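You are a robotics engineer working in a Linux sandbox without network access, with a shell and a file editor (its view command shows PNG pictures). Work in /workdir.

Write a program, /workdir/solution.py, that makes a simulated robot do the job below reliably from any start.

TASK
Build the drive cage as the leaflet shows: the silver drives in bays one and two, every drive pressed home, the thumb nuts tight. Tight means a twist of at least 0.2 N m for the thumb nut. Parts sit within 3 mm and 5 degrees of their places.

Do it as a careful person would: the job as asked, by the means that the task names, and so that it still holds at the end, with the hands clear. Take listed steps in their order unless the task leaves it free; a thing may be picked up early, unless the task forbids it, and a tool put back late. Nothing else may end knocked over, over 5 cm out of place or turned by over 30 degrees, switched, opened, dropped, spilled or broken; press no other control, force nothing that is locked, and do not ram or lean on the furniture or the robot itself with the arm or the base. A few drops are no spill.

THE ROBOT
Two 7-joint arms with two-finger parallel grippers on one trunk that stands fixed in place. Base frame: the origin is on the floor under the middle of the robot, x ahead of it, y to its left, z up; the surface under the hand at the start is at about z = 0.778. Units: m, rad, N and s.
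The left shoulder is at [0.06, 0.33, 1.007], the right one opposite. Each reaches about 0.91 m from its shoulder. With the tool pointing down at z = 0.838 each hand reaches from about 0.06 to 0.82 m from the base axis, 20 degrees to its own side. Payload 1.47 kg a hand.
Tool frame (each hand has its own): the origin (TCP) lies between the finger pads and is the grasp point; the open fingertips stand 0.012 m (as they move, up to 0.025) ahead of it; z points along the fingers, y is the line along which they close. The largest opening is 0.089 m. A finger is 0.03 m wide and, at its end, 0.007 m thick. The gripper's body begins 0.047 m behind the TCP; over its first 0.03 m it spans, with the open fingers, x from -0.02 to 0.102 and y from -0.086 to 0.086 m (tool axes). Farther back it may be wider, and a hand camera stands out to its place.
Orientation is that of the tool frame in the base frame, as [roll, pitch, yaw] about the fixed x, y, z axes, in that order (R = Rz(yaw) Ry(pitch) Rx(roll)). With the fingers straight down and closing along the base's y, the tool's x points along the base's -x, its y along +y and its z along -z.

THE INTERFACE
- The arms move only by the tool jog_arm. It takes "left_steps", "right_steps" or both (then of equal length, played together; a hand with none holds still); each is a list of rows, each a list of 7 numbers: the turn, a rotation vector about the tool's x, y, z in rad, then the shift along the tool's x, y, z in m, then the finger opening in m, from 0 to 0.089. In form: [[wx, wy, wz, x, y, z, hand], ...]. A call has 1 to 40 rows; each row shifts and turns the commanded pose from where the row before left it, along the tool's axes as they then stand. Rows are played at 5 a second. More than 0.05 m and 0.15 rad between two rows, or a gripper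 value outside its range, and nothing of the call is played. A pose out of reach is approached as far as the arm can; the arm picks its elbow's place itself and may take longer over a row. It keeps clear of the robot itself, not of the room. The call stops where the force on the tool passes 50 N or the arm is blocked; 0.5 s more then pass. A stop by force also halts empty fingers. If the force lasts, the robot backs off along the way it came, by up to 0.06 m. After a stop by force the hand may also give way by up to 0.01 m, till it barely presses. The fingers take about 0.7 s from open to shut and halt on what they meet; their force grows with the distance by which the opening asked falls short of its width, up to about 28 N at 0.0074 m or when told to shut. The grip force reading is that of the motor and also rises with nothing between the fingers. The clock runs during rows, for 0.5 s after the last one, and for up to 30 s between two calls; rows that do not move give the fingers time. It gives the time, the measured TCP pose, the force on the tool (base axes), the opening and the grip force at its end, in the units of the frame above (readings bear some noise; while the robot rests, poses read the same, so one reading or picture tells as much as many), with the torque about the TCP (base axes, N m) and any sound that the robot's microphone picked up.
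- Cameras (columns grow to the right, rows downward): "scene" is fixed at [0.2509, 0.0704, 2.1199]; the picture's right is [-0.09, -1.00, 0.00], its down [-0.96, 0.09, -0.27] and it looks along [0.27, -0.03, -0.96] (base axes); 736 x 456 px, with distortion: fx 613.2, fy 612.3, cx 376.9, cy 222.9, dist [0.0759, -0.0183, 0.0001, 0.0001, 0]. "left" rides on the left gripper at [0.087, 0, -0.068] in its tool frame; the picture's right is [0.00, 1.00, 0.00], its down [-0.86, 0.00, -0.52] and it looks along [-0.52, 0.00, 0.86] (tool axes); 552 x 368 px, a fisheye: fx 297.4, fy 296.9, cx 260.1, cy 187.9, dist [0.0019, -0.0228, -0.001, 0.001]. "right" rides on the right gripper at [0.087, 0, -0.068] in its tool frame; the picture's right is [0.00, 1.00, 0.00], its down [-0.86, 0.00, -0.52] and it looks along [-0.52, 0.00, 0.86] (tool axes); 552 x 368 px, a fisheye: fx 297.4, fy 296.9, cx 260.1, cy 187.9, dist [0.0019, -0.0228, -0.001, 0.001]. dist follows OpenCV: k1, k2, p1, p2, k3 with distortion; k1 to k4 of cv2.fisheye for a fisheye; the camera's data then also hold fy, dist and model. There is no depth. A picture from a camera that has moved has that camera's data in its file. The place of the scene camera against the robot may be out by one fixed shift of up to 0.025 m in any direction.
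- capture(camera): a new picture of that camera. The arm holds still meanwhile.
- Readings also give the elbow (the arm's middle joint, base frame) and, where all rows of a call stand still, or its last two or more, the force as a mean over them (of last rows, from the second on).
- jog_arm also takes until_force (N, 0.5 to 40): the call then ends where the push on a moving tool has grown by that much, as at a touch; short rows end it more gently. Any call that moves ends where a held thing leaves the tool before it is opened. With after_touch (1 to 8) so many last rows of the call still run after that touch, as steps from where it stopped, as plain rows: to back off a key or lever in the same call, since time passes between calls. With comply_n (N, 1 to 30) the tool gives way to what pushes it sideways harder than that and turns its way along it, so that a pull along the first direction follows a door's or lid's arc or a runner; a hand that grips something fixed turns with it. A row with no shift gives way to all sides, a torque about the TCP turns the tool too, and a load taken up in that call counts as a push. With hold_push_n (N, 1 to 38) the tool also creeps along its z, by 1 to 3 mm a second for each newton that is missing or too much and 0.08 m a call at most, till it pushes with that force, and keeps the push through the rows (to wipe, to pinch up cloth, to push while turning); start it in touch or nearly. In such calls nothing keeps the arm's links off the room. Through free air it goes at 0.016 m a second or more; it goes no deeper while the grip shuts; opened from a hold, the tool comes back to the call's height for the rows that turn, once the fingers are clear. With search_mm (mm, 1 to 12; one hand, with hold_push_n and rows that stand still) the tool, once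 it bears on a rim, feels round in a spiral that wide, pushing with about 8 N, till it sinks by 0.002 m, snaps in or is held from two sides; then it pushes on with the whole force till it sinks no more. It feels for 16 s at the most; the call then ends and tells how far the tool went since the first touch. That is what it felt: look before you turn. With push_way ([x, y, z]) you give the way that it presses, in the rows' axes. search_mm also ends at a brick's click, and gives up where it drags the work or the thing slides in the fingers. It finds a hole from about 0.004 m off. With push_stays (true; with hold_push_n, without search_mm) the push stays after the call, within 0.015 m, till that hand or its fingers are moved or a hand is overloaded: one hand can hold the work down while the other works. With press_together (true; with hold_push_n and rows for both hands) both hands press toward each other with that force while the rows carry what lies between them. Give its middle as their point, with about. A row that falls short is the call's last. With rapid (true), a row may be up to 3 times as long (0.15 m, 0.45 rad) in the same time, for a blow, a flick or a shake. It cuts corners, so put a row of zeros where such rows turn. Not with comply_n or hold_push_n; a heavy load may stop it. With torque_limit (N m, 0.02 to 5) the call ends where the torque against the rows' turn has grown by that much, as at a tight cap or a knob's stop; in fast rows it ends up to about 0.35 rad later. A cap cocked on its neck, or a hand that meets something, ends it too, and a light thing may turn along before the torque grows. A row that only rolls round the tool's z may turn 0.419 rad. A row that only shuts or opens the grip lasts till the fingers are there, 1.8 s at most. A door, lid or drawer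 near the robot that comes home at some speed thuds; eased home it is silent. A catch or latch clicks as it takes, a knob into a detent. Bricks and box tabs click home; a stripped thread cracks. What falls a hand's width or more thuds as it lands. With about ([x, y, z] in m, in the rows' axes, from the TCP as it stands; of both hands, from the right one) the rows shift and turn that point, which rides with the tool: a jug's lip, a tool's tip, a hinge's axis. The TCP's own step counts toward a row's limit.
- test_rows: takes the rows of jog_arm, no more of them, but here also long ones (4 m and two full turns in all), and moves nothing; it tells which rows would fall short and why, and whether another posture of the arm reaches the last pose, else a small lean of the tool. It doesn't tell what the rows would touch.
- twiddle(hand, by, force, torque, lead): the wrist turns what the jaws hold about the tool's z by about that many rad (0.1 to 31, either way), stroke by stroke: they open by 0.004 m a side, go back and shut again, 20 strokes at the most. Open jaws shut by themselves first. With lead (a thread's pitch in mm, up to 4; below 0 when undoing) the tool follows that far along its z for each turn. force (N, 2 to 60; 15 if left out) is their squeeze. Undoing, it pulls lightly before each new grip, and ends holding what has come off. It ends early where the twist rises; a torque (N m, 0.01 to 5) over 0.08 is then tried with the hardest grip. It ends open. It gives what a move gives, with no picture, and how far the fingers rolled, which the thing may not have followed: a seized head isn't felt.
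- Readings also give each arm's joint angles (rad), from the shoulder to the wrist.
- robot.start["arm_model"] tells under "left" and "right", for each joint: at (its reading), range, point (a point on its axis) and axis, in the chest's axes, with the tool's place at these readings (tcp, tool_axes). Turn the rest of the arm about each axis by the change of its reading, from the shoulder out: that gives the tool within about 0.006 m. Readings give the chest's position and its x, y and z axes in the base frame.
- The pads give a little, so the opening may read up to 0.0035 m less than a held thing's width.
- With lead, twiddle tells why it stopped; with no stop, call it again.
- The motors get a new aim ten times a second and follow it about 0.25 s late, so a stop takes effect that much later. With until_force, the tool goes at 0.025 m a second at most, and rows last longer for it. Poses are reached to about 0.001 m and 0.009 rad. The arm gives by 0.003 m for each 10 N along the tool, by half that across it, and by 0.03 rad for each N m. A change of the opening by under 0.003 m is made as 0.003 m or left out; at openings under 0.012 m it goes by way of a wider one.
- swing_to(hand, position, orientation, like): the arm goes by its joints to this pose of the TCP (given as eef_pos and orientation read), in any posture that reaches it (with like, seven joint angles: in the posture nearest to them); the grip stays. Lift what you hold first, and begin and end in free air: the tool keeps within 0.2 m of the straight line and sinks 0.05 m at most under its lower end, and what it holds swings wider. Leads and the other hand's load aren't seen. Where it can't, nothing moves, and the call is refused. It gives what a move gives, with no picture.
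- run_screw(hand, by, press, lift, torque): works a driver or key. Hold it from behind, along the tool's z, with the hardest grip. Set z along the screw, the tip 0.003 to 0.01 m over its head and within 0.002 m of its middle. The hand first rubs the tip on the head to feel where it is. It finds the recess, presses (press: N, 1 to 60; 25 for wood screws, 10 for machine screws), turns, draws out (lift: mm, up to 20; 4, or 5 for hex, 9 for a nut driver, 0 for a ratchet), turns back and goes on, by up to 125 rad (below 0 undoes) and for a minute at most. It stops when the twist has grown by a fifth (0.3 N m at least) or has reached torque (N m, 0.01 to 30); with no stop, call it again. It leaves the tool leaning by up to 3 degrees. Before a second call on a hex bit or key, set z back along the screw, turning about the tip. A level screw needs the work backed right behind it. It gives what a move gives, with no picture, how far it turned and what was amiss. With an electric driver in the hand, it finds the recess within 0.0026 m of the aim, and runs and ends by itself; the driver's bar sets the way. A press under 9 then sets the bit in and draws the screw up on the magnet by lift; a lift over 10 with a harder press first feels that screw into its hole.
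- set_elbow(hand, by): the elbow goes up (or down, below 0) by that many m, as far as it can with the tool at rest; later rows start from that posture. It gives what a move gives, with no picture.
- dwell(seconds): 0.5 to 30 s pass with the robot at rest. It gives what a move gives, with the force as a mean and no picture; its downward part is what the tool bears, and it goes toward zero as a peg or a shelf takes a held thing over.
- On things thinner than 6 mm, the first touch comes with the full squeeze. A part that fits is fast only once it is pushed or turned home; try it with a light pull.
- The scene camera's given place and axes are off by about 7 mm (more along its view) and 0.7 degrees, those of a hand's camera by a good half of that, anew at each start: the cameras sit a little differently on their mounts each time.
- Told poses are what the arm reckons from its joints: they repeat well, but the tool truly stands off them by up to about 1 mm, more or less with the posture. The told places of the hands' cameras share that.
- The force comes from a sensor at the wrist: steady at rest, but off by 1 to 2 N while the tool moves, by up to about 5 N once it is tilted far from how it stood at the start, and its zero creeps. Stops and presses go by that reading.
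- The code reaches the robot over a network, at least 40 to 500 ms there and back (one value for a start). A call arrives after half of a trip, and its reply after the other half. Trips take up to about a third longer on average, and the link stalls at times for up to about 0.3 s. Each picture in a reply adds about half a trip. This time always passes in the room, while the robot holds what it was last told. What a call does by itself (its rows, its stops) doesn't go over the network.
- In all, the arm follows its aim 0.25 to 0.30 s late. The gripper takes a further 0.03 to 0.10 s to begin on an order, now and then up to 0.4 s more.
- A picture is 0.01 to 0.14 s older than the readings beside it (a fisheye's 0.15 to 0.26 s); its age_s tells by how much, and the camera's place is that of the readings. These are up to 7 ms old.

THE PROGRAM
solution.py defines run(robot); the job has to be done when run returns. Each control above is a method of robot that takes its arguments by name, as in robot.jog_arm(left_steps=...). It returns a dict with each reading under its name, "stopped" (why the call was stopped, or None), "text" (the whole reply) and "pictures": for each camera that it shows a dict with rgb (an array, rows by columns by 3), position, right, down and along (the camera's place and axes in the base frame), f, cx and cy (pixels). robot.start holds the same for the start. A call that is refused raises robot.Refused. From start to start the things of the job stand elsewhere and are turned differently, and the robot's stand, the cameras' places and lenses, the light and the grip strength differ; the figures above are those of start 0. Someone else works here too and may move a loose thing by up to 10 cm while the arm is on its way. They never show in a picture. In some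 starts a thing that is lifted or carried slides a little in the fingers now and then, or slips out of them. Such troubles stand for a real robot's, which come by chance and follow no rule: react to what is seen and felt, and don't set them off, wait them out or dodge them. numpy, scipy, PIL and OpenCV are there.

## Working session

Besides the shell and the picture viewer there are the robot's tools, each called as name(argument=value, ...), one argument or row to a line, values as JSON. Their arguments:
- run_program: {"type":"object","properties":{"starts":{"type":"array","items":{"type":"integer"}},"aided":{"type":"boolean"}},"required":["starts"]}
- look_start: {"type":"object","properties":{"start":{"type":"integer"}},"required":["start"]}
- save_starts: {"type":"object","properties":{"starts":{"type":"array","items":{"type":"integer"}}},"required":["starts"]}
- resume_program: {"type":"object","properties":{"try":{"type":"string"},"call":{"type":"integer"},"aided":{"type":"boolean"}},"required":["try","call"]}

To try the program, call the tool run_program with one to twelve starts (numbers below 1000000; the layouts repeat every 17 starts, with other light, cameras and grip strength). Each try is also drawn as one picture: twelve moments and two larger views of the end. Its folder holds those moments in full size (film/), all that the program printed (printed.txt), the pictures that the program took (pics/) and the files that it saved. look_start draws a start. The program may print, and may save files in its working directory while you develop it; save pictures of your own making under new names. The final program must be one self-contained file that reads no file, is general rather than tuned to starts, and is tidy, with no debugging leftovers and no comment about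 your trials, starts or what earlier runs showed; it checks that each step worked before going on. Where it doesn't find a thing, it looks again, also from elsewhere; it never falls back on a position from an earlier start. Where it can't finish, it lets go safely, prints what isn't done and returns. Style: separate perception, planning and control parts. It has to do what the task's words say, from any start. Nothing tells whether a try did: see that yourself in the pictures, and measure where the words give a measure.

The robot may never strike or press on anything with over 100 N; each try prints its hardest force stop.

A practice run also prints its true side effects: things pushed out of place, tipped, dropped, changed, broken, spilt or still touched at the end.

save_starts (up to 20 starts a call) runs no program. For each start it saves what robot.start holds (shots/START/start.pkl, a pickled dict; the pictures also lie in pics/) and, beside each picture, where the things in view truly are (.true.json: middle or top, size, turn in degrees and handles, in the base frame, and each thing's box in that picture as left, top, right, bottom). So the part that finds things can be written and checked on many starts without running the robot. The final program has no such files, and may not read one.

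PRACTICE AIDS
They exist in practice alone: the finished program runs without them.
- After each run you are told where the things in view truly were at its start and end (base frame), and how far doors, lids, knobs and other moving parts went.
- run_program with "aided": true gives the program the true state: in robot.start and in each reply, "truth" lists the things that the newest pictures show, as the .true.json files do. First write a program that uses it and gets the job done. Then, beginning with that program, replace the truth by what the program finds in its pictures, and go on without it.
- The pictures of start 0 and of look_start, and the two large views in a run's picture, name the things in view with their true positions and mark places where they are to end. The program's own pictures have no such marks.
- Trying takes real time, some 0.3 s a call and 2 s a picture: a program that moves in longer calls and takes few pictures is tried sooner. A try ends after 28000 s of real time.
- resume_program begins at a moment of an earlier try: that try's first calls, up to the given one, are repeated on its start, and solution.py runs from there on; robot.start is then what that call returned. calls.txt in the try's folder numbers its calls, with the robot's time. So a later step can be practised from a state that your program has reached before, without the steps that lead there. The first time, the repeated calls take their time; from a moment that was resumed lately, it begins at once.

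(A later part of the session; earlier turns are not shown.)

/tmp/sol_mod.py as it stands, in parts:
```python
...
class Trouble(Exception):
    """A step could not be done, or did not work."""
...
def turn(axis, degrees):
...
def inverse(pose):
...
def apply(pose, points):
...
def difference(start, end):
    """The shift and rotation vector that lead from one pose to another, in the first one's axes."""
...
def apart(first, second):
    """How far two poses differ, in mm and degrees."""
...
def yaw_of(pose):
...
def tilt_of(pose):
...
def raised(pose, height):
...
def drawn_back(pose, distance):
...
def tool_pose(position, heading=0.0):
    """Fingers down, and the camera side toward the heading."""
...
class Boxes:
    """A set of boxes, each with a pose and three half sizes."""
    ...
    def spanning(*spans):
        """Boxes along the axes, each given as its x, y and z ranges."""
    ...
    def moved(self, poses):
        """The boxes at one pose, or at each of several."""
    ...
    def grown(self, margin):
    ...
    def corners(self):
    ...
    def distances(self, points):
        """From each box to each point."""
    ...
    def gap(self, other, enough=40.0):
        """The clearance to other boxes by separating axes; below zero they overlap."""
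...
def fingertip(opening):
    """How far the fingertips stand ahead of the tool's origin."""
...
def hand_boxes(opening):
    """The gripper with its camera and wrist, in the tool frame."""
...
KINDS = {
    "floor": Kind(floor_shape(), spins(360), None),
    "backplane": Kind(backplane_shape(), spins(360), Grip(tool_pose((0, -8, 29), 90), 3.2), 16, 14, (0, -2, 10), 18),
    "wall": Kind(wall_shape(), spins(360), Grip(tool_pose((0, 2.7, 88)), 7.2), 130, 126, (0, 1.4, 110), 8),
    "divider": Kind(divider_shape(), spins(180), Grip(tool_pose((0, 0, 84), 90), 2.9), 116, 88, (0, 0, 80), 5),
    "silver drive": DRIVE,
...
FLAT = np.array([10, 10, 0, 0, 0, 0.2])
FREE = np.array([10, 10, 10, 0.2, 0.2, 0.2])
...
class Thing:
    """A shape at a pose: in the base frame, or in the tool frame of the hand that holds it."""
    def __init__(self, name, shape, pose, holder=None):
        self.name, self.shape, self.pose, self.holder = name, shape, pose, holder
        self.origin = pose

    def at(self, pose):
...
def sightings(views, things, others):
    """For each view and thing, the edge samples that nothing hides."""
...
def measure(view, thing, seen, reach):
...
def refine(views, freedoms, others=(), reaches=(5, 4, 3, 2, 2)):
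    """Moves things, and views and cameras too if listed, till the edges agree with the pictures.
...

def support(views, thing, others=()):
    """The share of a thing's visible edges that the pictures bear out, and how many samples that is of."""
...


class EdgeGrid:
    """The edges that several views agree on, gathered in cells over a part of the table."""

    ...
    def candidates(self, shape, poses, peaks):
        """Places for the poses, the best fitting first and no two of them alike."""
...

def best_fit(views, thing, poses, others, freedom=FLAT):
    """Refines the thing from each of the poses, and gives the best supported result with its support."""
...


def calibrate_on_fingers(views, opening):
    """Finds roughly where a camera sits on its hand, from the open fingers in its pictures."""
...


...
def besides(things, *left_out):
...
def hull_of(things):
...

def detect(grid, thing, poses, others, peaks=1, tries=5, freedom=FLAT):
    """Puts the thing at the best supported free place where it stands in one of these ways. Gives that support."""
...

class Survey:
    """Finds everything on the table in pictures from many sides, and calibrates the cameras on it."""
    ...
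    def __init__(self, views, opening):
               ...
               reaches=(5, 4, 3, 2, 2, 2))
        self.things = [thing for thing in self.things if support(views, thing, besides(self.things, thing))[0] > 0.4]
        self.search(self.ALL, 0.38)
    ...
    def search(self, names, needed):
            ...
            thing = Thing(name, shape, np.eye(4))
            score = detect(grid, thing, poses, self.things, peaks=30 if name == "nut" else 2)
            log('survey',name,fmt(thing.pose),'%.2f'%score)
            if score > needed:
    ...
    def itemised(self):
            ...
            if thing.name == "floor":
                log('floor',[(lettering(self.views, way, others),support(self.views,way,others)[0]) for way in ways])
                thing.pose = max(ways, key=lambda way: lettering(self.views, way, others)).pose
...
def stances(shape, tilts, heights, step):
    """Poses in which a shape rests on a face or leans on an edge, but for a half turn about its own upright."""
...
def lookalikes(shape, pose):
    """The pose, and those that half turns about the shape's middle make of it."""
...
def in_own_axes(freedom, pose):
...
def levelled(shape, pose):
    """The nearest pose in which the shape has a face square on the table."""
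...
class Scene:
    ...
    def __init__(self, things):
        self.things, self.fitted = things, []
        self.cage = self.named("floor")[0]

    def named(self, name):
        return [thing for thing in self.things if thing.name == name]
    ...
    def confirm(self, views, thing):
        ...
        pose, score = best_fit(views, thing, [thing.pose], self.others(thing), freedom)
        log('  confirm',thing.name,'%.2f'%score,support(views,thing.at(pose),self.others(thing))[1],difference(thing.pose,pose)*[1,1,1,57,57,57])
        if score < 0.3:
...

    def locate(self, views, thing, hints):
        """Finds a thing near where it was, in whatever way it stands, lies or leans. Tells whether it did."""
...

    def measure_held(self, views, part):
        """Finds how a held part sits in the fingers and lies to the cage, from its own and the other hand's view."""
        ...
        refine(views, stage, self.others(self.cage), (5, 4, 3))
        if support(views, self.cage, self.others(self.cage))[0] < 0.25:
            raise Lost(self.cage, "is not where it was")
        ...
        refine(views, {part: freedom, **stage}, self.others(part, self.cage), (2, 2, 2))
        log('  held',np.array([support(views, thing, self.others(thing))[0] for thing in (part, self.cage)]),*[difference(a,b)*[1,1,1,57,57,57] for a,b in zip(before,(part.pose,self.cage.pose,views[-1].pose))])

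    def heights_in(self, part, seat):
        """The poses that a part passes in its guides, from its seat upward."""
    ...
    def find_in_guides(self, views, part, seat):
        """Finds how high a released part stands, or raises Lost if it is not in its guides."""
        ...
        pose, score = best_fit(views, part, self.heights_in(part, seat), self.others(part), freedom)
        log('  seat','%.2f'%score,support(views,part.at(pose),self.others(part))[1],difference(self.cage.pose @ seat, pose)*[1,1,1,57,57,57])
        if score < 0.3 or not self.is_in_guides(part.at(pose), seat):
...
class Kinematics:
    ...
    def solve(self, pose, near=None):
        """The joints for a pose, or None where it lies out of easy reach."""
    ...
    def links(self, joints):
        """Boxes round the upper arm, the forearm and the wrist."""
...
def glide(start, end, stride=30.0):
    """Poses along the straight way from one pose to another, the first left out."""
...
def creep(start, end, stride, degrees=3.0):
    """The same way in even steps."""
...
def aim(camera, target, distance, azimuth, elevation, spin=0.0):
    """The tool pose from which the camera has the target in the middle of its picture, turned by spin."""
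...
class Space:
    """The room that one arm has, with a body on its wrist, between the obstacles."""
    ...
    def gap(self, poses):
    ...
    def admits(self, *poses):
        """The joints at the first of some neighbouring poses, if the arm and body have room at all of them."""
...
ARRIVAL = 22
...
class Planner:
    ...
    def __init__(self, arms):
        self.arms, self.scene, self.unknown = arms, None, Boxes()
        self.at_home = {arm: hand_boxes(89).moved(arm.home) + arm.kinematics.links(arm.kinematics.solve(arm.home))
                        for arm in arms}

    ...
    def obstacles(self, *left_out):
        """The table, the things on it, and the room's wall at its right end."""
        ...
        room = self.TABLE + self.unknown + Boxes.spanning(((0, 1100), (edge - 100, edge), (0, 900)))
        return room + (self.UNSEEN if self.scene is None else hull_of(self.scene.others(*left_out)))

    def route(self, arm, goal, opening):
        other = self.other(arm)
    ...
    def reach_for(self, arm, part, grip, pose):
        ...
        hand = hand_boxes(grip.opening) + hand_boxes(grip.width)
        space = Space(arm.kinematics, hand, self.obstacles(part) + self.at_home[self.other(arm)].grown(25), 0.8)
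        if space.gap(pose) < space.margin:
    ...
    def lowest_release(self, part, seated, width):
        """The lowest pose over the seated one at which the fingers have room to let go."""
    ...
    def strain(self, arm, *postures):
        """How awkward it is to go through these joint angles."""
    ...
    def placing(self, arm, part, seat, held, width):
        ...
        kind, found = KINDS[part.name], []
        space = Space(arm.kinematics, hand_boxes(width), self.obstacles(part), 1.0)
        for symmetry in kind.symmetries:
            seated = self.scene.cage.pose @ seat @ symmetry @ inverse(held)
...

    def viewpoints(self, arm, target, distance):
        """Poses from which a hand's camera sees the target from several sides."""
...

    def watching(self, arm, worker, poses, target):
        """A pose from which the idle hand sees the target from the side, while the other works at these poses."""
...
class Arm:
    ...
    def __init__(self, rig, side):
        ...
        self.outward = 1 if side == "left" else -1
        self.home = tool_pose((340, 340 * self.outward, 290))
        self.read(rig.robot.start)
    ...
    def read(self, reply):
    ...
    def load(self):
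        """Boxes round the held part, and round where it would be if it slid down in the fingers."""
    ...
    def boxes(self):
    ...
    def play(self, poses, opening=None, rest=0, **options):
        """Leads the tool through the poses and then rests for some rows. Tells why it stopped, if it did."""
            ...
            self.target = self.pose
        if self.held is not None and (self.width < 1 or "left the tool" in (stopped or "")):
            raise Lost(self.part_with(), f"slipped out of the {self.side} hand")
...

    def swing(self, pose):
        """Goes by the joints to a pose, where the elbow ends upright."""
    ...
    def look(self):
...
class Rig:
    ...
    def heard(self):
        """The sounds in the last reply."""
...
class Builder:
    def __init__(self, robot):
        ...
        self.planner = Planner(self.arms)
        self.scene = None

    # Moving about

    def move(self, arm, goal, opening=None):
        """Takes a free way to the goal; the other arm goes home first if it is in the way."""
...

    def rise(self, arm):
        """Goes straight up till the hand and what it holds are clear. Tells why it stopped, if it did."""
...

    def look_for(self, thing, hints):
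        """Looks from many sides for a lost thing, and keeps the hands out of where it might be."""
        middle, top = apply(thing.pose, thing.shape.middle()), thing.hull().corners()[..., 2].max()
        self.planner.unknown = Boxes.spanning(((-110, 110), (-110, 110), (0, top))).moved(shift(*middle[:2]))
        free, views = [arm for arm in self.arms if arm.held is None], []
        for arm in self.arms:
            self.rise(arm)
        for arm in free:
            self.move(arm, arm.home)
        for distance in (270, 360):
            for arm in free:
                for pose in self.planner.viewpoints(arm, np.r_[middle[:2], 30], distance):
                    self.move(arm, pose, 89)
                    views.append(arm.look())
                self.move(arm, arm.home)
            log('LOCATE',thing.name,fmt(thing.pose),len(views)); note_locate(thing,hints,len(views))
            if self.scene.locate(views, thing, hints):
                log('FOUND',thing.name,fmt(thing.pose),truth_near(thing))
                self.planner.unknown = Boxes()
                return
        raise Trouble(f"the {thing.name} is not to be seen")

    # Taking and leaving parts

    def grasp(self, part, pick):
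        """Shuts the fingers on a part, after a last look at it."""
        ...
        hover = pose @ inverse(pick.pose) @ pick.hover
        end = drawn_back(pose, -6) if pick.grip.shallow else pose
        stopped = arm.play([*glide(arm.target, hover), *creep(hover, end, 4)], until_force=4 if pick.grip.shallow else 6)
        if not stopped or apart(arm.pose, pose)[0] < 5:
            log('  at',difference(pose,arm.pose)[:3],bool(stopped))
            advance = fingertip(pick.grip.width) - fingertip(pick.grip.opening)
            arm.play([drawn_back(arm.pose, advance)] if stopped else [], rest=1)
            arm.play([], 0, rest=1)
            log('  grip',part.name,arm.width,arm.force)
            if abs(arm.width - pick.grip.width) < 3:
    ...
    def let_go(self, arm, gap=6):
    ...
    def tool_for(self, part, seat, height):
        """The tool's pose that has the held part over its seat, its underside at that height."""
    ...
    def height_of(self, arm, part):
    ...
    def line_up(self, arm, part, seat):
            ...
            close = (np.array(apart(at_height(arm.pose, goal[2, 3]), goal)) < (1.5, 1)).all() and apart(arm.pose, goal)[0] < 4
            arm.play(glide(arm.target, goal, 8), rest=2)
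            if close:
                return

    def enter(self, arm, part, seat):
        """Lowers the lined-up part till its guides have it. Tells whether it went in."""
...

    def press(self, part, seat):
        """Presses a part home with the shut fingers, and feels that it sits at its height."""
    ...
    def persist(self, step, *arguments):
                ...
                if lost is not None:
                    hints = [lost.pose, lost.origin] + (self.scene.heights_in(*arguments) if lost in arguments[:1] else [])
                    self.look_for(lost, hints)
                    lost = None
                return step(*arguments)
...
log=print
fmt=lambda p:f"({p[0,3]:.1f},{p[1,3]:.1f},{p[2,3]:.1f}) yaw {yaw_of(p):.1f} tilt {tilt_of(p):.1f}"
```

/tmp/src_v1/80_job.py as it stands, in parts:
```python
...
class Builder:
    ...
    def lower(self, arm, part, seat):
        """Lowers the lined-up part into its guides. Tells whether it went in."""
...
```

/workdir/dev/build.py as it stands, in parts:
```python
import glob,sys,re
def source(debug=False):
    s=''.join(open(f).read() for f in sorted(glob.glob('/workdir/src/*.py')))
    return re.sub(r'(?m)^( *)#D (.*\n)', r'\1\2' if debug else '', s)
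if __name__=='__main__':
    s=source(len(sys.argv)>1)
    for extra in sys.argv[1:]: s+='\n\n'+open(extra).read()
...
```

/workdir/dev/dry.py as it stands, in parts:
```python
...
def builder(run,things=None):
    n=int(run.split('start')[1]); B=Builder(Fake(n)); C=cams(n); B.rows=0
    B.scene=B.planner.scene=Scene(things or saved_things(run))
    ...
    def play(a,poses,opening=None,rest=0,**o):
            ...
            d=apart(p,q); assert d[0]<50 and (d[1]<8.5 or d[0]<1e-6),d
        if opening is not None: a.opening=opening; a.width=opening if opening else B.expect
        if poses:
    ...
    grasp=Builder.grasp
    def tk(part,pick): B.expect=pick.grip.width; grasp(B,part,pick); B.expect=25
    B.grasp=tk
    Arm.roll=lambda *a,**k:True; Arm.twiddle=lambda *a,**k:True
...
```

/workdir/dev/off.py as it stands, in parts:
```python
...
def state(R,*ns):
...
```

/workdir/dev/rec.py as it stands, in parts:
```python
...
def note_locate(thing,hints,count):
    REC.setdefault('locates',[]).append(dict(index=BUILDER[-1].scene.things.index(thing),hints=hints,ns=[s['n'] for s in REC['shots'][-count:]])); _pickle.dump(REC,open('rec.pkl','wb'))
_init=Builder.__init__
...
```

```bash
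cd /workdir && cat > dev/ed.py <<'EOF'
def sub(f,a,b,n=1):
    f=[x for x in __import__('glob').glob('/workdir/src/*.py') if x.split('/')[-1].startswith(str(f))][0]
    s=open(f).read(); assert s.count(a)>=1,(f,a); open(f,'w').write(s.replace(a,b) if n==0 else s.replace(a,b,n))
def swap(f,start,end,new):
    """replaces from the start text up to (not including) the end text"""
    f=[x for x in __import__('glob').glob('/workdir/src/*.py') if x.split('/')[-1].startswith(str(f))][0]
    s=open(f).read(); i=s.index(start); j=len(s) if end is None else s.index(end,i+1); open(f,'w').write(s[:i]+new+s[j:])
EOF
python3 - <<'EOF'
import sys; sys.path.insert(0,'dev')
from ed import *
sub(10,'7.2), 130, 126,','7.2), 130, 110,')
# perception
swap(20,'def support(','class EdgeGrid','''def support(views, thing, others=(), doubt=3):
    """The share of a thing's visible edges that the pictures bear out, with so many more counted as not seen."""
    scores = [np.zeros(0)]
    for view, _, seen in sightings(views, [thing], others):
        _, offset, strength, _ = measure(view, thing, seen, 2)
        scores.append(strength * np.exp(-(offset / 1.2) ** 2))
    scores = np.concatenate(scores)
    #D thing.count=len(scores)
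    return scores.sum() / (len(scores) + doubt)


''')
swap(20,'def best_fit(','def calibrate_on_fingers','''def best_fit(views, thing, poses, others, freedom=FLAT, doubt=3):
    """Refines the thing from each of the poses, and gives the best supported result with its support."""
    results = []
    for pose in poses:
        trial = thing.at(pose)
        refine(views, {trial: freedom}, others, (6, 4, 3, 2))
        if thing.holder or trial.hull().corners()[..., 2].min() > -4:
            results.append((trial.pose, support(views, trial, others, doubt)))
    return max(results, key=lambda result: result[1], default=(thing.pose, 0.0))


''')
sub(20,'''        self.origin = pose
''','')
sub(30,'besides(self.things, thing))[0] > 0.4','besides(self.things, thing)) > 0.4')
sub(30,"support(self.views,way,others)[0])","support(self.views,way,others))")
sub(30,"support(views,thing.at(pose),self.others(thing))[1],","")
sub(30,"support(views,part.at(pose),self.others(part))[1],","")
sub(30,"self.others(self.cage))[0] < 0.25","self.others(self.cage)) < 0.25")
sub(30,"self.others(thing))[0] for","self.others(thing)) for")
swap(30,'def detect(','class Survey','''def free_places(grid, shape, poses, others, peaks, count):
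    """The best fitting places where the shape stands in one of these ways and no other thing does."""
    taken = hull_of(others)
    free = (pose for pose in grid.candidates(shape, poses, peaks) if shape.boxes.moved(pose).gap(taken) > -5)
    return list(itertools.islice(free, count))


''')
sub(30,'''            score = detect(grid, thing, poses, self.things, peaks=30 if name == "nut" else 2)
''','''            places = free_places(grid, shape, poses, self.things, 30 if name == "nut" else 2, 5)
            thing.pose, score = best_fit(self.views, thing, places, self.things)
''')
sub(30,'''        self.cage = self.named("floor")[0]
''','''        self.cage = self.named("floor")[0]
        self.origins = {thing: thing.pose for thing in things}
''')
swap(30,'    def locate(','    def measure_held','''    def likely_poses(self, thing):
        """Where a lost thing may have stayed or gone back to: its last pose, and the vacant places of its sort."""
        origins = [pose for other, pose in self.origins.items() if other.shape is thing.shape or other is thing]
        taken = [other.pose for other in self.others(thing)]
        return [thing.pose] + [pose for pose in origins if all(apart(pose, other)[0] > 10 for other in taken)]

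    def searches(self, thing):
        """Sets of poses to try for a lost thing, the plainest ways to stand first."""
        if thing is self.cage:
            yield [turn(Z, yaw_of(thing.pose) + yaw) for yaw in range(-60, 61, 4)]
            return
        hull = hull_of(self.others(thing))
        tops = hull.corners()[hull.distances(np.r_[thing.pose[:2, 3], 60])[:, 0] < 120, :, 2].max(1)
        tops = np.unique((tops[tops < 125] / 4).round()) * 4
        yield stances(thing.shape, (0, 90), [0], 5)
        yield stances(thing.shape, np.arange(0, 180, 7.5), [0], 7.5)
        yield stances(thing.shape, (0, 90), range(4, 130, 4), 7.5)
        yield stances(thing.shape, range(0, 180, 10), tops, 10)

    def locate(self, views, thing, hints):
        """Finds a thing near where it was, in whatever way it stands, lies or leans. Tells whether it did."""
        others, centre = self.others(thing), apply(thing.pose, thing.shape.middle())[:2]
        grid = EdgeGrid(views, centre - 200, centre + 200, 4.0, known=others)
        doubt = len(views) * len(thing.shape.samples) / 30

        def fit(poses, freedom=FLAT if thing is self.cage else FREE):
            return best_fit(views, thing, poses, others, freedom, doubt)

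        found = [fit(self.likely_poses(thing) + hints)]
        #D log('  hint',thing.name,fmt(found[0][0]),'%.2f'%found[0][1])
        for poses in self.searches(thing):
            if max(score for _, score in found) > 0.5:
                break
            found.append(fit(free_places(grid, thing.shape, poses, others, 2, 10)))
            found.append(fit(lookalikes(thing.shape, found[-1][0])))
            #D log('  search',len(poses),fmt(found[-1][0]),'%.2f'%found[-1][1])
        pose, score = max(found, key=lambda result: result[1])
        level = levelled(thing.shape, pose)
        level, level_score = fit([level], in_own_axes(FLAT, level))
        if score > 0.3:
            thing.pose = level if level_score > score - 0.04 else pose
        return score > 0.3

''')
# planner
sub(50,'self.arms, self.scene, self.unknown = arms, None, Boxes()','self.arms, self.scene, self.lost, self.unknown = arms, None, None, Boxes()')
sub(50,'hull_of(self.scene.others(*left_out)))','hull_of(self.scene.others(self.lost, *left_out)))')
sub(50,'''    def route(self, arm, goal, opening):''','''    def beware_of(self, thing, height=0):
        """Keeps the hands above that height round where a lost thing was; with None, nothing is lost any more."""
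        self.lost, self.unknown = thing, Boxes()
        if thing is not None:
            x, y, _ = apply(thing.pose, thing.shape.middle())
            self.unknown = Boxes.spanning(((x - 110, x + 110), (y - 110, y + 110), (0, height)))

    def route(self, arm, goal, opening):''')
sub(50,'''        space = Space(arm.kinematics, hand_boxes(width), self.obstacles(part), 1.0)
        for symmetry''','''        space = Space(arm.kinematics, hand_boxes(width), self.obstacles(part) + self.at_home[self.other(arm)], 1.0)
        for symmetry''')
sub(50,"self.obstacles(part) + self.at_home[self.other(arm)].grown(25), 0.8)","self.obstacles(part) + self.at_home[self.other(arm)], 0.8)")
sub(50,"{arm: hand_boxes(89).moved(arm.home) + arm.kinematics.links(arm.kinematics.solve(arm.home))\n                        for arm in arms}","{arm: (hand_boxes(89).moved(arm.home)\n                              + arm.kinematics.links(arm.kinematics.solve(arm.home))).grown(25) for arm in arms}")
swap(50,'    def viewpoints(','    def watching(','''    def viewpoints(self, arm, target, swing):
        """Poses from which a hand's camera sees the target from several sides, as near as there is room."""
        space = Space(arm.kinematics, hand_boxes(89), self.obstacles() + self.at_home[self.other(arm)], 12)
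        for azimuth, elevation in ((0, 50), (60, 45), (120, 45), (180, 55), (-60, 55), (-120, 55), (90, 80)):
            for distance in range(240, 460, 40):
                poses = [aim(arm.camera, target, distance, (azimuth + swing) * arm.outward, elevation, spin)
                         for spin in range(0, 360, 45)]
                options = [(self.strain(arm, joints), pose)
                           for pose in poses for joints in [space.admits(pose)] if joints is not None]
                if options:
                    yield min(options, key=lambda option: option[0])[1]
                    break

''')
# control
sub(60,"tool_pose((340, 340 * self.outward, 290))","tool_pose((300, 40 + 420 * self.outward, 290))")
sub(60,'''    def swing(self, pose):''','''    def feel_in(self):
        """Feels round with a held part that bears on a rim, and lets it sink where it finds its way."""
        self.play([], rest=40, hold_push_n=6, search_mm=3, push_way=(-self.pose[2, :3]).tolist())
        self.target = self.pose

    def swing(self, pose):''')
# job
swap(80,'    def look_for(','    # Taking and','''    def look_for(self, thing, hints):
        """Looks from many sides for a lost thing, and keeps the hands out of where it might be."""
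        height = thing.hull().corners()[..., 2].max()
        self.planner.beware_of(thing, height)
        for arm in self.arms:
            self.rise(arm)
        while height > 20 and any(arm.boxes().gap(self.planner.unknown) < 9 for arm in self.arms):
            height -= 10
            self.planner.beware_of(thing, height)
        middle, views = apply(thing.pose, thing.shape.middle()), []
        for _ in range(2):
            self.rounds += 1
            for arm in self.arms:
                self.move(self.planner.other(arm), self.planner.other(arm).home)
                for pose in () if arm.held else self.planner.viewpoints(arm, np.r_[middle[:2], 30], 23 * self.rounds % 60 - 30):
                    if self.go(arm, pose, 89):
                        views.append(arm.look())
            #D log('LOCATE',thing.name,fmt(thing.pose),len(views)); note_locate(thing,hints,len(views))
            if views and self.scene.locate(views, thing, hints):
                #D log('FOUND',thing.name,fmt(thing.pose),truth_near(thing))
                self.planner.beware_of(None)
                return
        raise Trouble(f"the {thing.name} is not to be seen")

''')
swap(80,'    def move(','    def rise(','''    def go(self, arm, goal, opening):
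        """Takes a free way to the goal, and tells whether there is one."""
        if (np.array(apart(arm.target, goal)) < (0.5, 0.3)).all() and opening == arm.opening:
            return True
        #D t0=_time.time()
        route = self.planner.route(arm, goal, opening)
        if route is not None and arm.play(route, opening, rest=3):
            raise Trouble(f"the {arm.side} arm was stopped on its way")
        #D log('  move',arm.side,fmt(goal),route and len(route),'rows %.1fs'%(_time.time()-t0),'err %.1f'%apart(goal,arm.pose)[0],arm.joints)
        return route is not None

    def move(self, arm, goal, opening=None):
        """Goes to the goal; the other arm goes home first if it is in the way."""
        opening, other = arm.opening if opening is None else opening, self.planner.other(arm)
        if not (self.go(arm, goal, opening) or other.held is None and self.go(other, other.home, other.opening)
                and self.go(arm, goal, opening)):
            raise Trouble(f"the {arm.side} hand finds no free way")

''')
sub(80,"        self.scene = None\n","        self.scene, self.rounds = None, 0\n")
sub(80,'''        end = drawn_back(pose, -6) if pick.grip.shallow else pose
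        stopped = arm.play([*glide(arm.target, hover), *creep(hover, end, 4)], until_force=4 if pick.grip.shallow else 6)
        if not stopped or apart(arm.pose, pose)[0] < 5:
            #D log('  at',difference(pose,arm.pose)[:3],bool(stopped))
            advance = fingertip(pick.grip.width) - fingertip(pick.grip.opening)
            arm.play([drawn_back(arm.pose, advance)] if stopped else [], rest=1)
            arm.play([], 0, rest=1)
''','''        advance = max(fingertip(pick.grip.width) - fingertip(pick.grip.opening), 0)
        way = [*glide(arm.target, hover), *creep(hover, pose, 4)]
        if pick.grip.shallow:
            way += creep(pose, drawn_back(pose, -advance - 4), 1.5)
        stopped = arm.play(way, until_force=4 if pick.grip.shallow else 6)
        if not stopped or difference(pose, arm.pose)[2] > -4:
            #D log('  at',difference(pose,arm.pose)[:3],bool(stopped))
            arm.play([drawn_back(arm.pose, advance)] if stopped else [], rest=1)
            arm.play([], pick.grip.width - 11, rest=1)
''')
sub(60,'''(self.width < 1 or "left the tool" in (stopped or ""))''','''(self.width < self.opening + 1 or "left the tool" in (stopped or ""))''')
swap(80,'    def enter(','    def press(','''    def lower(self, arm, part, seat, height, stride, **options):
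        """Lowers the part to a height, feeling round wherever it catches. Tells whether it got there."""
        for attempt in range(4):
            goal = raised(arm.target, height - self.height_of(arm, part))
            stopped = arm.play(creep(arm.target, goal, stride), **options)
            #D log('  lower',part.name,'%.1f'%self.height_of(arm,part),'%.1f'%height,(inverse(self.scene.cage.pose@seat) @ arm.pose @ part.pose)[:2,3].round(2),arm.force,bool(stopped),self.rig.heard())
            if stopped and attempt < 3 and self.height_of(arm, part) > height + 1.8:
                arm.feel_in()
                #D log('  search','%.1f'%self.height_of(arm,part),(inverse(self.scene.cage.pose@seat) @ arm.pose @ part.pose)[:2,3].round(2))
            if not stopped or self.height_of(arm, part) < height + 1.8:
                return True
        return False

    def insert(self, arm, part, seat):
        kind = KINDS[part.name]
        self.move(arm, self.tool_for(part, seat, kind.entry + ARRIVAL))
        for _ in range(3):
            self.line_up(arm, part, seat)
            if self.lower(arm, part, seat, kind.engaged - 2, 2, until_force=5):
                break
            arm.play(creep(arm.target, raised(arm.target, kind.entry + 4 - self.height_of(arm, part)), 3), until_force=8)
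        else:
            raise Trouble(f"the {part.name} does not go in")
        seated = raised(arm.target, seat[2, 3] - self.height_of(arm, part))
        release = seat[2, 3] + (self.planner.lowest_release(part, seated, arm.width) - seated)[2, 3]
        if part.name != "nut":
            self.lower(arm, part, seat, release, 4, until_force=10, comply_n=2)
        arm.target = arm.pose
        self.let_go(arm)
        self.scene.find_in_guides([arm.look(), self.planner.other(arm).look()], part, seat)

''')
sub(80,"            arm.play(glide(arm.target, goal, 8), rest=2)\n","            arm.play(glide(arm.target, goal, 6), rest=2, until_force=8)\n")
sub(80,'''                    hints = [lost.pose, lost.origin] + (self.scene.heights_in(*arguments) if lost in arguments[:1] else [])
                    self.look_for(lost, hints)
''','''                    self.look_for(lost, self.scene.heights_in(*arguments) if lost in arguments[:1] else [])
''')
EOF
cat > dev/loc.py <<'EOF'
"""replays recorded locates: loc.py run-glob"""
import sys; sys.path.insert(0,'/workdir/dev')
from off import *
import sol_mod as M
for run in sorted(sum((glob.glob('runs/'+g) for g in sys.argv[1:]),[])):
    R=load(run)
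    for c in R.get('locates',[]):
        if len(c['ns'])>30 or len(c['ns'])<4 or c['ns'][-1]-c['ns'][0]>90: continue
        V,sc,S=state(R,*c['ns']); th=sc.things[c['index']]; first=[s for s in R['shots'] if s['things']][0]['things']
        sc.origins={(th if n==th.name and apart(p,th.pose)[0]<1e-9 else Thing(n,shape_of(n),p)):p for n,p,_ in first}
        L=[]; M.log=lambda *a:L.append(a); t=time.time(); ok=sc.locate(V,th,c['hints'][2:] if '028' in run else c['hints'])
        key={'silver drive':'flash','black drive':'disk'}.get(th.name,th.name); m=apply(th.pose,th.shape.middle())
        T=[(np.array(t['centre'])*1e3-778*Z,t['yaw'],t['tilt']) for s in S for t in s['truth'] or [] if key in t['name']]; T=min(T,key=lambda t:np.linalg.norm(t[0]-m),default=None)
        print(run[5:],c['ns'][-1],th.name,len(V),ok,[a[-1] for a in L],m.round(),'t%.0f'%tilt_of(th.pose),T and ((T[0]-m).round(),T[2]),'%.0fs'%(time.time()-t),flush=True)
EOF
python3 dev/loc.py '028_start[0-4]' > /tmp/l1.txt 2>&1 & python3 dev/loc.py '028_start[5-9]' > /tmp/l2.txt 2>&1; wait; cat /tmp/l1.txt /tmp/l2.txt | cut -c1-200
```

```text
028_start0 186 wall 14 True ['0.40', '0.15', '0.31', '0.09', '0.04'] [378.  91.  60.] t0 (array([0., 0., 1.]), 0) 20s
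028_start0 279 divider 10 True ['0.16', '0.65'] [593.  78.   3.] t90 (array([-0., -1., -2.]), 90) 3s
028_start0 389 divider 11 True ['0.15', '0.22', '0.00', '0.39', '0.30'] [525. 139.  19.] t90 (array([ 0., -0., -1.]), 90) 32s
028_start1 85 backplane 14 True ['0.10', '0.63'] [553.  -1.   5.] t0 (array([ 0.,  1., -0.]), 0) 3s
028_start3 183 divider 14 True ['0.13', '0.73'] [550.  30.   2.] t90 (array([-0.,  0., -1.]), 90) 4s
028_start3 227 divider 14 True ['0.12', '0.71'] [568. -39.   2.] t90 (array([-0.,  1., -1.]), 90) 3s
028_start3 475 black drive 7 True ['0.21', '0.17', '0.24', '0.46', '0.46'] [703. 135.  37.] t89 (array([-0.,  1.,  0.]), 90) 23s
028_start4 85 floor 13 True ['0.05', '0.47'] [412.  54.  65.] t0 (array([-1., -0., -0.]), 0) 2s
028_start4 166 wall 6 True ['0.12', '0.47', '0.47', '0.46', '0.46'] [569.  18.   6.] t90 (array([-0., -0., -0.]), 90) 29s
028_start5 177 divider 10 True ['0.14', '0.76'] [463. 144.   2.] t90 (array([-0.,  0., -1.]), 90) 3s
Traceback (most recent call last):
  File "/workdir/dev/loc.py", line 9, in <module>
    V,sc,S=state(R,*c['ns']); th=sc.things[c['index']]; first=[s for s in R['shots'] if s['things']][0]['things']
           ~~~~~^^^^^^^^^^^^
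  File "/workdir/dev/off.py", line 107, in state
    sc=Scene([Thing(n,shape_of(n),p,h) for n,p,h in S[0]['things']])
                                                    ~~~~^^^^^^^^^^
TypeError: 'NoneType' object is not iterable
```

```bash
cd /workdir && python3 - <<'EOF'
import sys; sys.path.insert(0,'dev')
from ed import *
sub(30,'''            found.append(fit(lookalikes(thing.shape, found[-1][0])))
''','''            if thing is not self.cage:
                found.append(fit(lookalikes(thing.shape, found[-1][0])))
''')
s=open('dev/loc.py').read().replace("if len(c['ns'])>30","if c['ns'][0]<40 or len(c['ns'])>30"); open('dev/loc.py','w').write(s)
s=open('dev/rec.py').read().replace("REC['shots'][-count:]]","REC['shots'][len(REC['shots'])-count:]]"); open('dev/rec.py','w').write(s)
s=open('dev/dry.py').read().replace("a.width=opening if opening else B.expect","a.width=max(opening,B.expect) if opening<B.expect else opening").replace("B.expect=25\n","B.expect=25 if part.name=='nut' else B.expect\n").replace("B.rows=0","B.rows=0; B.expect=0"); open('dev/dry.py','w').write(s)
EOF
python3 dev/loc.py '028_start[6-9]' > /tmp/l2.txt 2>&1 & python3 dev/dry.py '*' | cut -c1-250; wait; cat /tmp/l2.txt | cut -c1-200
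```

```text
runs/024_start1 ok 24 s cpu 848 s robot [('(381.3,-0.8,0.0) yaw -97.8 tilt 0.0', '->', '(381.3,-0.8,0.0) yaw -97.8 tilt 0.0')] lrrlllllllllllrrlrr 0 []
runs/025_start11 ok 26 s cpu 894 s robot [('(393.5,-64.6,0.0) yaw 176.7 tilt 0.0', '->', '(330.0,0.0,0.0) yaw -90.0 tilt 0.0')] rrrlllllllllllrrrrr 0 []
runs/025_start13 ok 25 s cpu 867 s robot [('(375.4,-50.1,-0.0) yaw -60.1 tilt 0.0', '->', '(420.0,-15.0,0.0) yaw -90.0 tilt 0.0')] lrrlllllllllllrlrrr 0 []
runs/025_start14 ok 26 s cpu 911 s robot [('(543.5,28.3,-0.0) yaw 107.6 tilt 0.0', '->', '(360.0,30.0,0.0) yaw -90.0 tilt 0.0')] rrrlllllllllllrrrrr 0 []
runs/025_start3 ok 28 s cpu 894 s robot [('(612.0,-55.8,0.0) yaw 90.8 tilt 0.0', '->', '(420.0,0.0,0.0) yaw -90.0 tilt 0.0')] rrrlllllllllllrrrrr 0 []
runs/025_start5 ok 26 s cpu 919 s robot [('(446.2,100.5,0.0) yaw 170.8 tilt 0.0', '->', '(360.0,135.0,0.0) yaw -90.0 tilt 0.0')] lrrllllllllllllllrr 0 []
runs/025_start6 ok 25 s cpu 895 s robot [('(389.5,59.6,-0.0) yaw 96.3 tilt 0.0', '->', '(420.0,45.0,0.0) yaw -90.0 tilt 0.0')] lrrlllllllllllrlrrr 0 []
runs/025_start8 ok 26 s cpu 877 s robot [('(488.4,25.4,-0.0) yaw -71.1 tilt 0.0', '->', '(330.0,30.0,0.0) yaw -90.0 tilt 0.0')] lrrlllllllllllrrrrr 0 []
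028_start7 79 floor 12 True ['0.11', '0.66'] [453.  65.  65.] t0 (array([ 0.,  1., -0.]), 0) 2s
028_start7 131 backplane 10 True ['0.59'] [652.  22.  15.] t0 (array([ 0.,  1., -0.]), 0) 1s
028_start8 182 divider 12 True ['0.16', '0.79'] [490.  41.   2.] t90 (array([ 1.,  0., -1.]), 90) 3s
028_start9 136 wall 9 True ['0.43', '0.23', '0.25', '0.26', '0.16'] [506.  28.  61.] t0 (array([-1.,  1.,  0.]), 0) 32s
028_start9 169 wall 5 True ['0.18', '0.13', '0.20', '0.44', '0.44'] [ 646. -144.   79.] t0 (array([-1.,  0., -0.]), 0) 24s
028_start9 238 divider 12 True ['0.14', '0.69'] [563.  59.   2.] t90 (array([-1., -0., -1.]), 90) 3s
```

```bash
cd /workdir && python3 dev/build.py dev/rec.py
```

```text
2051 lines
```

run_program(
  starts=[0,2,6,9,10],
  aided=true,
)

```text
start 0: the program ran to its end; ended at 1666 s after 747 calls; force stops 0; side effects: none; picture: runs/032_start0/film.png
truly, at the start (base frame, m): cage floor middle [0.62, 0.027, 0.843], turned 172.0 degrees; backplane middle [0.755, 0.01, 0.793], turned -90.0 degrees; grooved wall middle [0.704, -0.195, 0.837], turned -90.0 degrees; grooved wall middle [0.756, -0.195, 0.837], turned 90.0 degrees; divider middle [0.59, 0.335, 0.822], turned -90.0 degrees; divider middle [0.59, 0.299, 0.822], turned -90.0 degrees; divider middle [0.59, 0.263, 0.822], turned -90.0 degrees; divider middle [0.59, 0.227, 0.822], turned -90.0 degrees; divider middle [0.59, 0.191, 0.822], turned -90.0 degrees; divider middle [0.59, 0.155, 0.822], turned -90.0 degrees; cage cover middle [0.597, -0.173, 0.792], turned -89.0 degrees; flash drive middle [0.715, 0.199, 0.832], turned -90.0 degrees; flash drive middle [0.715, 0.337, 0.832], turned -90.0 degrees; disk drive middle [0.715, 0.153, 0.832],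 turned -90.0 degrees; disk drive middle [0.715, 0.245, 0.832], turned -90.0 degrees; disk drive middle [0.715, 0.291, 0.832], turned -90.0 degrees
truly, at the end (base frame, m): cage floor middle [0.421, 0.09, 0.843], turned -90.0 degrees; backplane middle [0.421, 0.09, 0.793], turned -89.0 degrees; grooved wall middle [0.464, 0.091, 0.839], turned 90.0 degrees; grooved wall middle [0.378, 0.09, 0.839], turned -90.0 degrees; divider middle [0.421, 0.041, 0.838], turned -90.0 degrees; divider middle [0.421, 0.14, 0.838], turned -90.0 degrees; cage cover middle [0.42, 0.09, 0.908], turned -90.0 degrees; flash drive middle [0.421, 0.13, 0.843], turned -89.0 degrees; flash drive middle [0.421, 0.11, 0.843], turned -89.0 degrees; disk drive middle [0.421, 0.09, 0.843], turned -89.0 degrees; disk drive middle [0.421, 0.07, 0.843], turned -89.0 degrees; disk drive middle [0.421, 0.05, 0.843], turned -89.0 degrees; thumb nut middle [0.462, 0.156, 0.904], turned -65.0 degrees; thumb nut middle [0.378, 0.155, 0.904], turned 62.0 degrees; thumb nut middle [0.379, 0.023, 0.904], turned 139.0 degrees; thumb nut middle [0.463, 0.024, 0.904], turned -70.0 degrees
Trying again: the backplane was missed by the fingers.

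start 2: the program ran to its end; ended at 1272 s after 529 calls; force stops 0; side effects: none; picture: runs/032_start2/film.png
truly, at the start (base frame, m): cage floor middle [0.547, 0.038, 0.843], turned -90.0 degrees; backplane middle [0.662, 0.052, 0.793], turned -87.0 degrees; grooved wall middle [0.604, -0.145, 0.837], turned -90.0 degrees; grooved wall middle [0.656, -0.145, 0.837], turned 90.0 degrees; divider middle [0.49, 0.385, 0.822], turned -90.0 degrees; divider middle [0.49, 0.349, 0.822], turned -90.0 degrees; divider middle [0.49, 0.313, 0.822], turned -90.0 degrees; divider middle [0.49, 0.277, 0.822], turned -90.0 degrees; divider middle [0.49, 0.241, 0.822], turned -90.0 degrees; divider middle [0.49, 0.205, 0.822], turned -90.0 degrees; cage cover middle [0.481, -0.18, 0.792], turned -97.0 degrees; flash drive middle [0.615, 0.249, 0.832], turned -90.0 degrees; flash drive middle [0.615, 0.387, 0.832], turned -90.0 degrees; disk drive middle [0.615, 0.203, 0.832], turned -90.0 degrees; disk drive middle [0.615, 0.295, 0.832], turned -90.0 degrees; disk drive middle [0.615, 0.341, 0.832], turned -90.0 degrees
truly, at the end (base frame, m): cage floor middle [0.33, 0.135, 0.843], turned -90.0 degrees; backplane middle [0.331, 0.135, 0.793], turned -89.0 degrees; grooved wall middle [0.373, 0.135, 0.839], turned 90.0 degrees; grooved wall middle [0.288, 0.135, 0.839], turned -90.0 degrees; divider middle [0.331, 0.085, 0.838], turned -89.0 degrees; cage cover middle [0.331, 0.135, 0.908], turned -90.0 degrees; flash drive middle [0.33, 0.175, 0.843], turned -89.0 degrees; flash drive middle [0.33, 0.155, 0.843], turned -89.0 degrees; disk drive middle [0.331, 0.135, 0.843], turned -90.0 degrees; disk drive middle [0.331, 0.115, 0.843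], turned -90.0 degrees; disk drive middle [0.331, 0.095, 0.843], turned -89.0 degrees; thumb nut middle [0.388, -0.019, 0.785], turned -176.0 degrees; thumb nut middle [0.283, -0.234, 0.785], turned -28.0 degrees; thumb nut middle [0.629, -0.282, 0.785], turned 29.0 degrees; thumb nut middle [0.431, -0.012, 0.785], turned 83.0 degrees
Trying again: the cover does not sit at its height.
Trying again: the cover does not sit at its height.
Trying again: the right hand finds no free way.
Trying again: the right hand finds no free way.
Trying again: the right hand finds no free way.
Trying again: the right hand finds no free way.
Trying again: the right hand finds no free way.
Trying again: the right hand finds no free way.
EXC <run_path>.Trouble: no further try is left

start 6: the program ran to its end; ended at 959 s after 282 calls; force stops 0; side effects: none; picture: runs/032_start6/film.png
truly, at the start (base frame, m): cage floor middle [0.39, 0.059, 0.843], turned 96.0 degrees; backplane middle [0.655, 0.06, 0.793], turned -90.0 degrees; grooved wall middle [0.604, -0.145, 0.837], turned -90.0 degrees; grooved wall middle [0.656, -0.145, 0.837], turned 90.0 degrees; divider middle [0.49, 0.385, 0.822], turned -90.0 degrees; divider middle [0.49, 0.349, 0.822], turned -90.0 degrees; divider middle [0.49, 0.313, 0.822], turned -90.0 degrees; divider middle [0.49, 0.277, 0.822], turned -90.0 degrees; divider middle [0.49, 0.241, 0.822], turned -90.0 degrees; divider middle [0.49, 0.205, 0.822], turned -90.0 degrees; cage cover middle [0.426, -0.133, 0.792], turned -2.0 degrees; flash drive middle [0.615, 0.249, 0.832], turned -90.0 degrees; flash drive middle [0.615, 0.387, 0.832], turned -90.0 degrees; disk drive middle [0.615, 0.203, 0.832], turned -90.0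 degrees; disk drive middle [0.615, 0.295, 0.832], turned -90.0 degrees; disk drive middle [0.615, 0.341, 0.832], turned -90.0 degrees
truly, at the end (base frame, m): cage floor middle [0.406, 0.042, 0.843], turned -87.0 degrees; backplane middle [0.405, 0.042, 0.793], turned -87.0 degrees; grooved wall middle [0.447, 0.045, 0.839], turned 93.0 degrees; grooved wall middle [0.364, 0.039, 0.839], turned -86.0 degrees; divider middle [0.49, 0.385, 0.822], turned -90.0 degrees; divider middle [0.49, 0.349, 0.822], turned -90.0 degrees; divider middle [0.49, 0.313, 0.822], turned -90.0 degrees; divider middle [0.49, 0.277, 0.822], turned -90.0 degrees; divider middle [0.49, 0.241, 0.822], turned -90.0 degrees; divider middle [0.49, 0.205, 0.822], turned -90.0 degrees; cage cover middle [0.426, -0.133, 0.792], turned -2.0 degrees; flash drive middle [0.615, 0.249, 0.832], turned -90.0 degrees; flash drive middle [0.615, 0.387, 0.832], turned -90.0 degrees; disk drive middle [0.615, 0.203, 0.832], turned -90.0 degrees; disk drive middle [0.615, 0.295, 0.832], turned -90.0 degrees; disk drive middle [0.615, 0.341, 0.832], turned -90.0 degrees
Trying again: the wall is not in its guides.
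Trying again: the floor is not where it was.
Trying again: the floor is not to be seen.
Trying again: the right arm was stopped on its way.
Trying again: the right arm was stopped on its way.
Trying again: the right arm was stopped on its way.
EXC <run_path>.Trouble: no further try is left

start 9: the program ran to its end; ended at 1633 s after 710 calls; force stops 0; side effects: none; picture: runs/032_start9/film.png
truly, at the start (base frame, m): cage floor middle [0.523, 0.045, 0.843], turned 170.0 degrees; backplane middle [0.662, 0.045, 0.793], turned -88.0 degrees; grooved wall middle [0.604, -0.145, 0.837], turned -90.0 degrees; grooved wall middle [0.656, -0.145, 0.837], turned 90.0 degrees; divider middle [0.49, 0.385, 0.822], turned -90.0 degrees; divider middle [0.49, 0.349, 0.822], turned -90.0 degrees; divider middle [0.49, 0.313, 0.822], turned -90.0 degrees; divider middle [0.49, 0.277, 0.822], turned -90.0 degrees; divider middle [0.49, 0.241, 0.822], turned -90.0 degrees; divider middle [0.49, 0.205, 0.822], turned -90.0 degrees; cage cover middle [0.438, -0.196, 0.792], turned 78.0 degrees; flash drive middle [0.615, 0.249, 0.832], turned -90.0 degrees; flash drive middle [0.615, 0.387, 0.832], turned -90.0 degrees; disk drive middle [0.615, 0.203, 0.832], turned -90.0 degrees; disk drive middle [0.615, 0.295, 0.832], turned -90.0 degrees; disk drive middle [0.615, 0.341, 0.832], turned -90.0 degrees
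truly, at the end (base frame, m): cage floor middle [0.462, 0.015, 0.843], turned -91.0 degrees; backplane middle [0.462, 0.015, 0.793], turned -91.0 degrees; grooved wall middle [0.505, 0.014, 0.839], turned 89.0 degrees; grooved wall middle [0.419, 0.015, 0.839], turned -91.0 degrees; divider middle [0.462, -0.036, 0.838], turned -91.0 degrees; divider middle [0.463, 0.065, 0.838], turned -91.0 degrees; cage cover middle [0.462, 0.015, 0.908], turned 89.0 degrees; flash drive middle [0.463, 0.055, 0.843], turned -91.0 degrees; flash drive middle [0.463, 0.035, 0.843], turned -91.0 degrees; disk drive middle [0.462, 0.015, 0.843], turned -91.0 degrees; disk drive middle [0.462, -0.005, 0.843], turned -91.0 degrees; disk drive middle [0.462, -0.025, 0.843], turned -90.0 degrees; thumb nut middle [0.419, -0.05, 0.904], turned -25.0 degrees; thumb nut middle [0.421, 0.082, 0.904], turned 7.0 degrees; thumb nut middle [0.503, -0.051, 0.904], turned 161.0 degrees; thumb nut middle [0.505, 0.081, 0.904], turned -90.0 degrees

start 10: the program ran to its end; ended at 1671 s after 748 calls; force stops 0; side effects: none; picture: runs/032_start10/film.png
truly, at the start (base frame, m): cage floor middle [0.518, 0.011, 0.843], turned 14.0 degrees; backplane middle [0.705, 0.01, 0.793], turned -90.0 degrees; grooved wall middle [0.654, -0.195, 0.837], turned -90.0 degrees; grooved wall middle [0.706, -0.195, 0.837], turned 90.0 degrees; divider middle [0.54, 0.335, 0.822], turned -90.0 degrees; divider middle [0.54, 0.299, 0.822], turned -90.0 degrees; divider middle [0.54, 0.263, 0.822], turned -90.0 degrees; divider middle [0.54, 0.227, 0.822], turned -90.0 degrees; divider middle [0.54, 0.191, 0.822], turned -90.0 degrees; divider middle [0.54, 0.155, 0.822],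 turned -90.0 degrees; cage cover middle [0.531, -0.244, 0.792], turned -86.0 degrees; flash drive middle [0.665, 0.199, 0.832], turned -90.0 degrees; flash drive middle [0.665, 0.337, 0.832], turned -90.0 degrees; disk drive middle [0.665, 0.153, 0.832], turned -90.0 degrees; disk drive middle [0.665, 0.245, 0.832], turned -90.0 degrees; disk drive middle [0.665, 0.291, 0.832], turned -90.0 degrees
truly, at the end (base frame, m): cage floor middle [0.362, 0.03, 0.843], turned -89.0 degrees; backplane middle [0.362, 0.03, 0.793], turned -89.0 degrees; grooved wall middle [0.405, 0.031, 0.839], turned 91.0 degrees; grooved wall middle [0.32, 0.029, 0.839], turned -89.0 degrees; divider middle [0.363, -0.02, 0.838], turned -89.0 degrees; divider middle [0.361, 0.08, 0.838], turned -89.0 degrees; cage cover middle [0.362, 0.03, 0.908], turned -89.0 degrees; flash drive middle [0.362, 0.07, 0.843], turned -89.0 degrees; flash drive middle [0.362, 0.05, 0.843], turned -89.0 degrees; disk drive middle [0.362, 0.03, 0.843], turned -88.0 degrees; disk drive middle [0.363, 0.01, 0.843], turned -89.0 degrees; disk drive middle [0.363, -0.01, 0.843], turned -89.0 degrees; thumb nut middle [0.405, -0.035, 0.904], turned -153.0 degrees; thumb nut middle [0.403, 0.097, 0.904], turned 114.0 degrees; thumb nut middle [0.319, 0.095, 0.904], turned -109.0 degrees; thumb nut middle [0.321, -0.037, 0.904], turned -113.0 degrees
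Trying again: the cover is not where it was.
```

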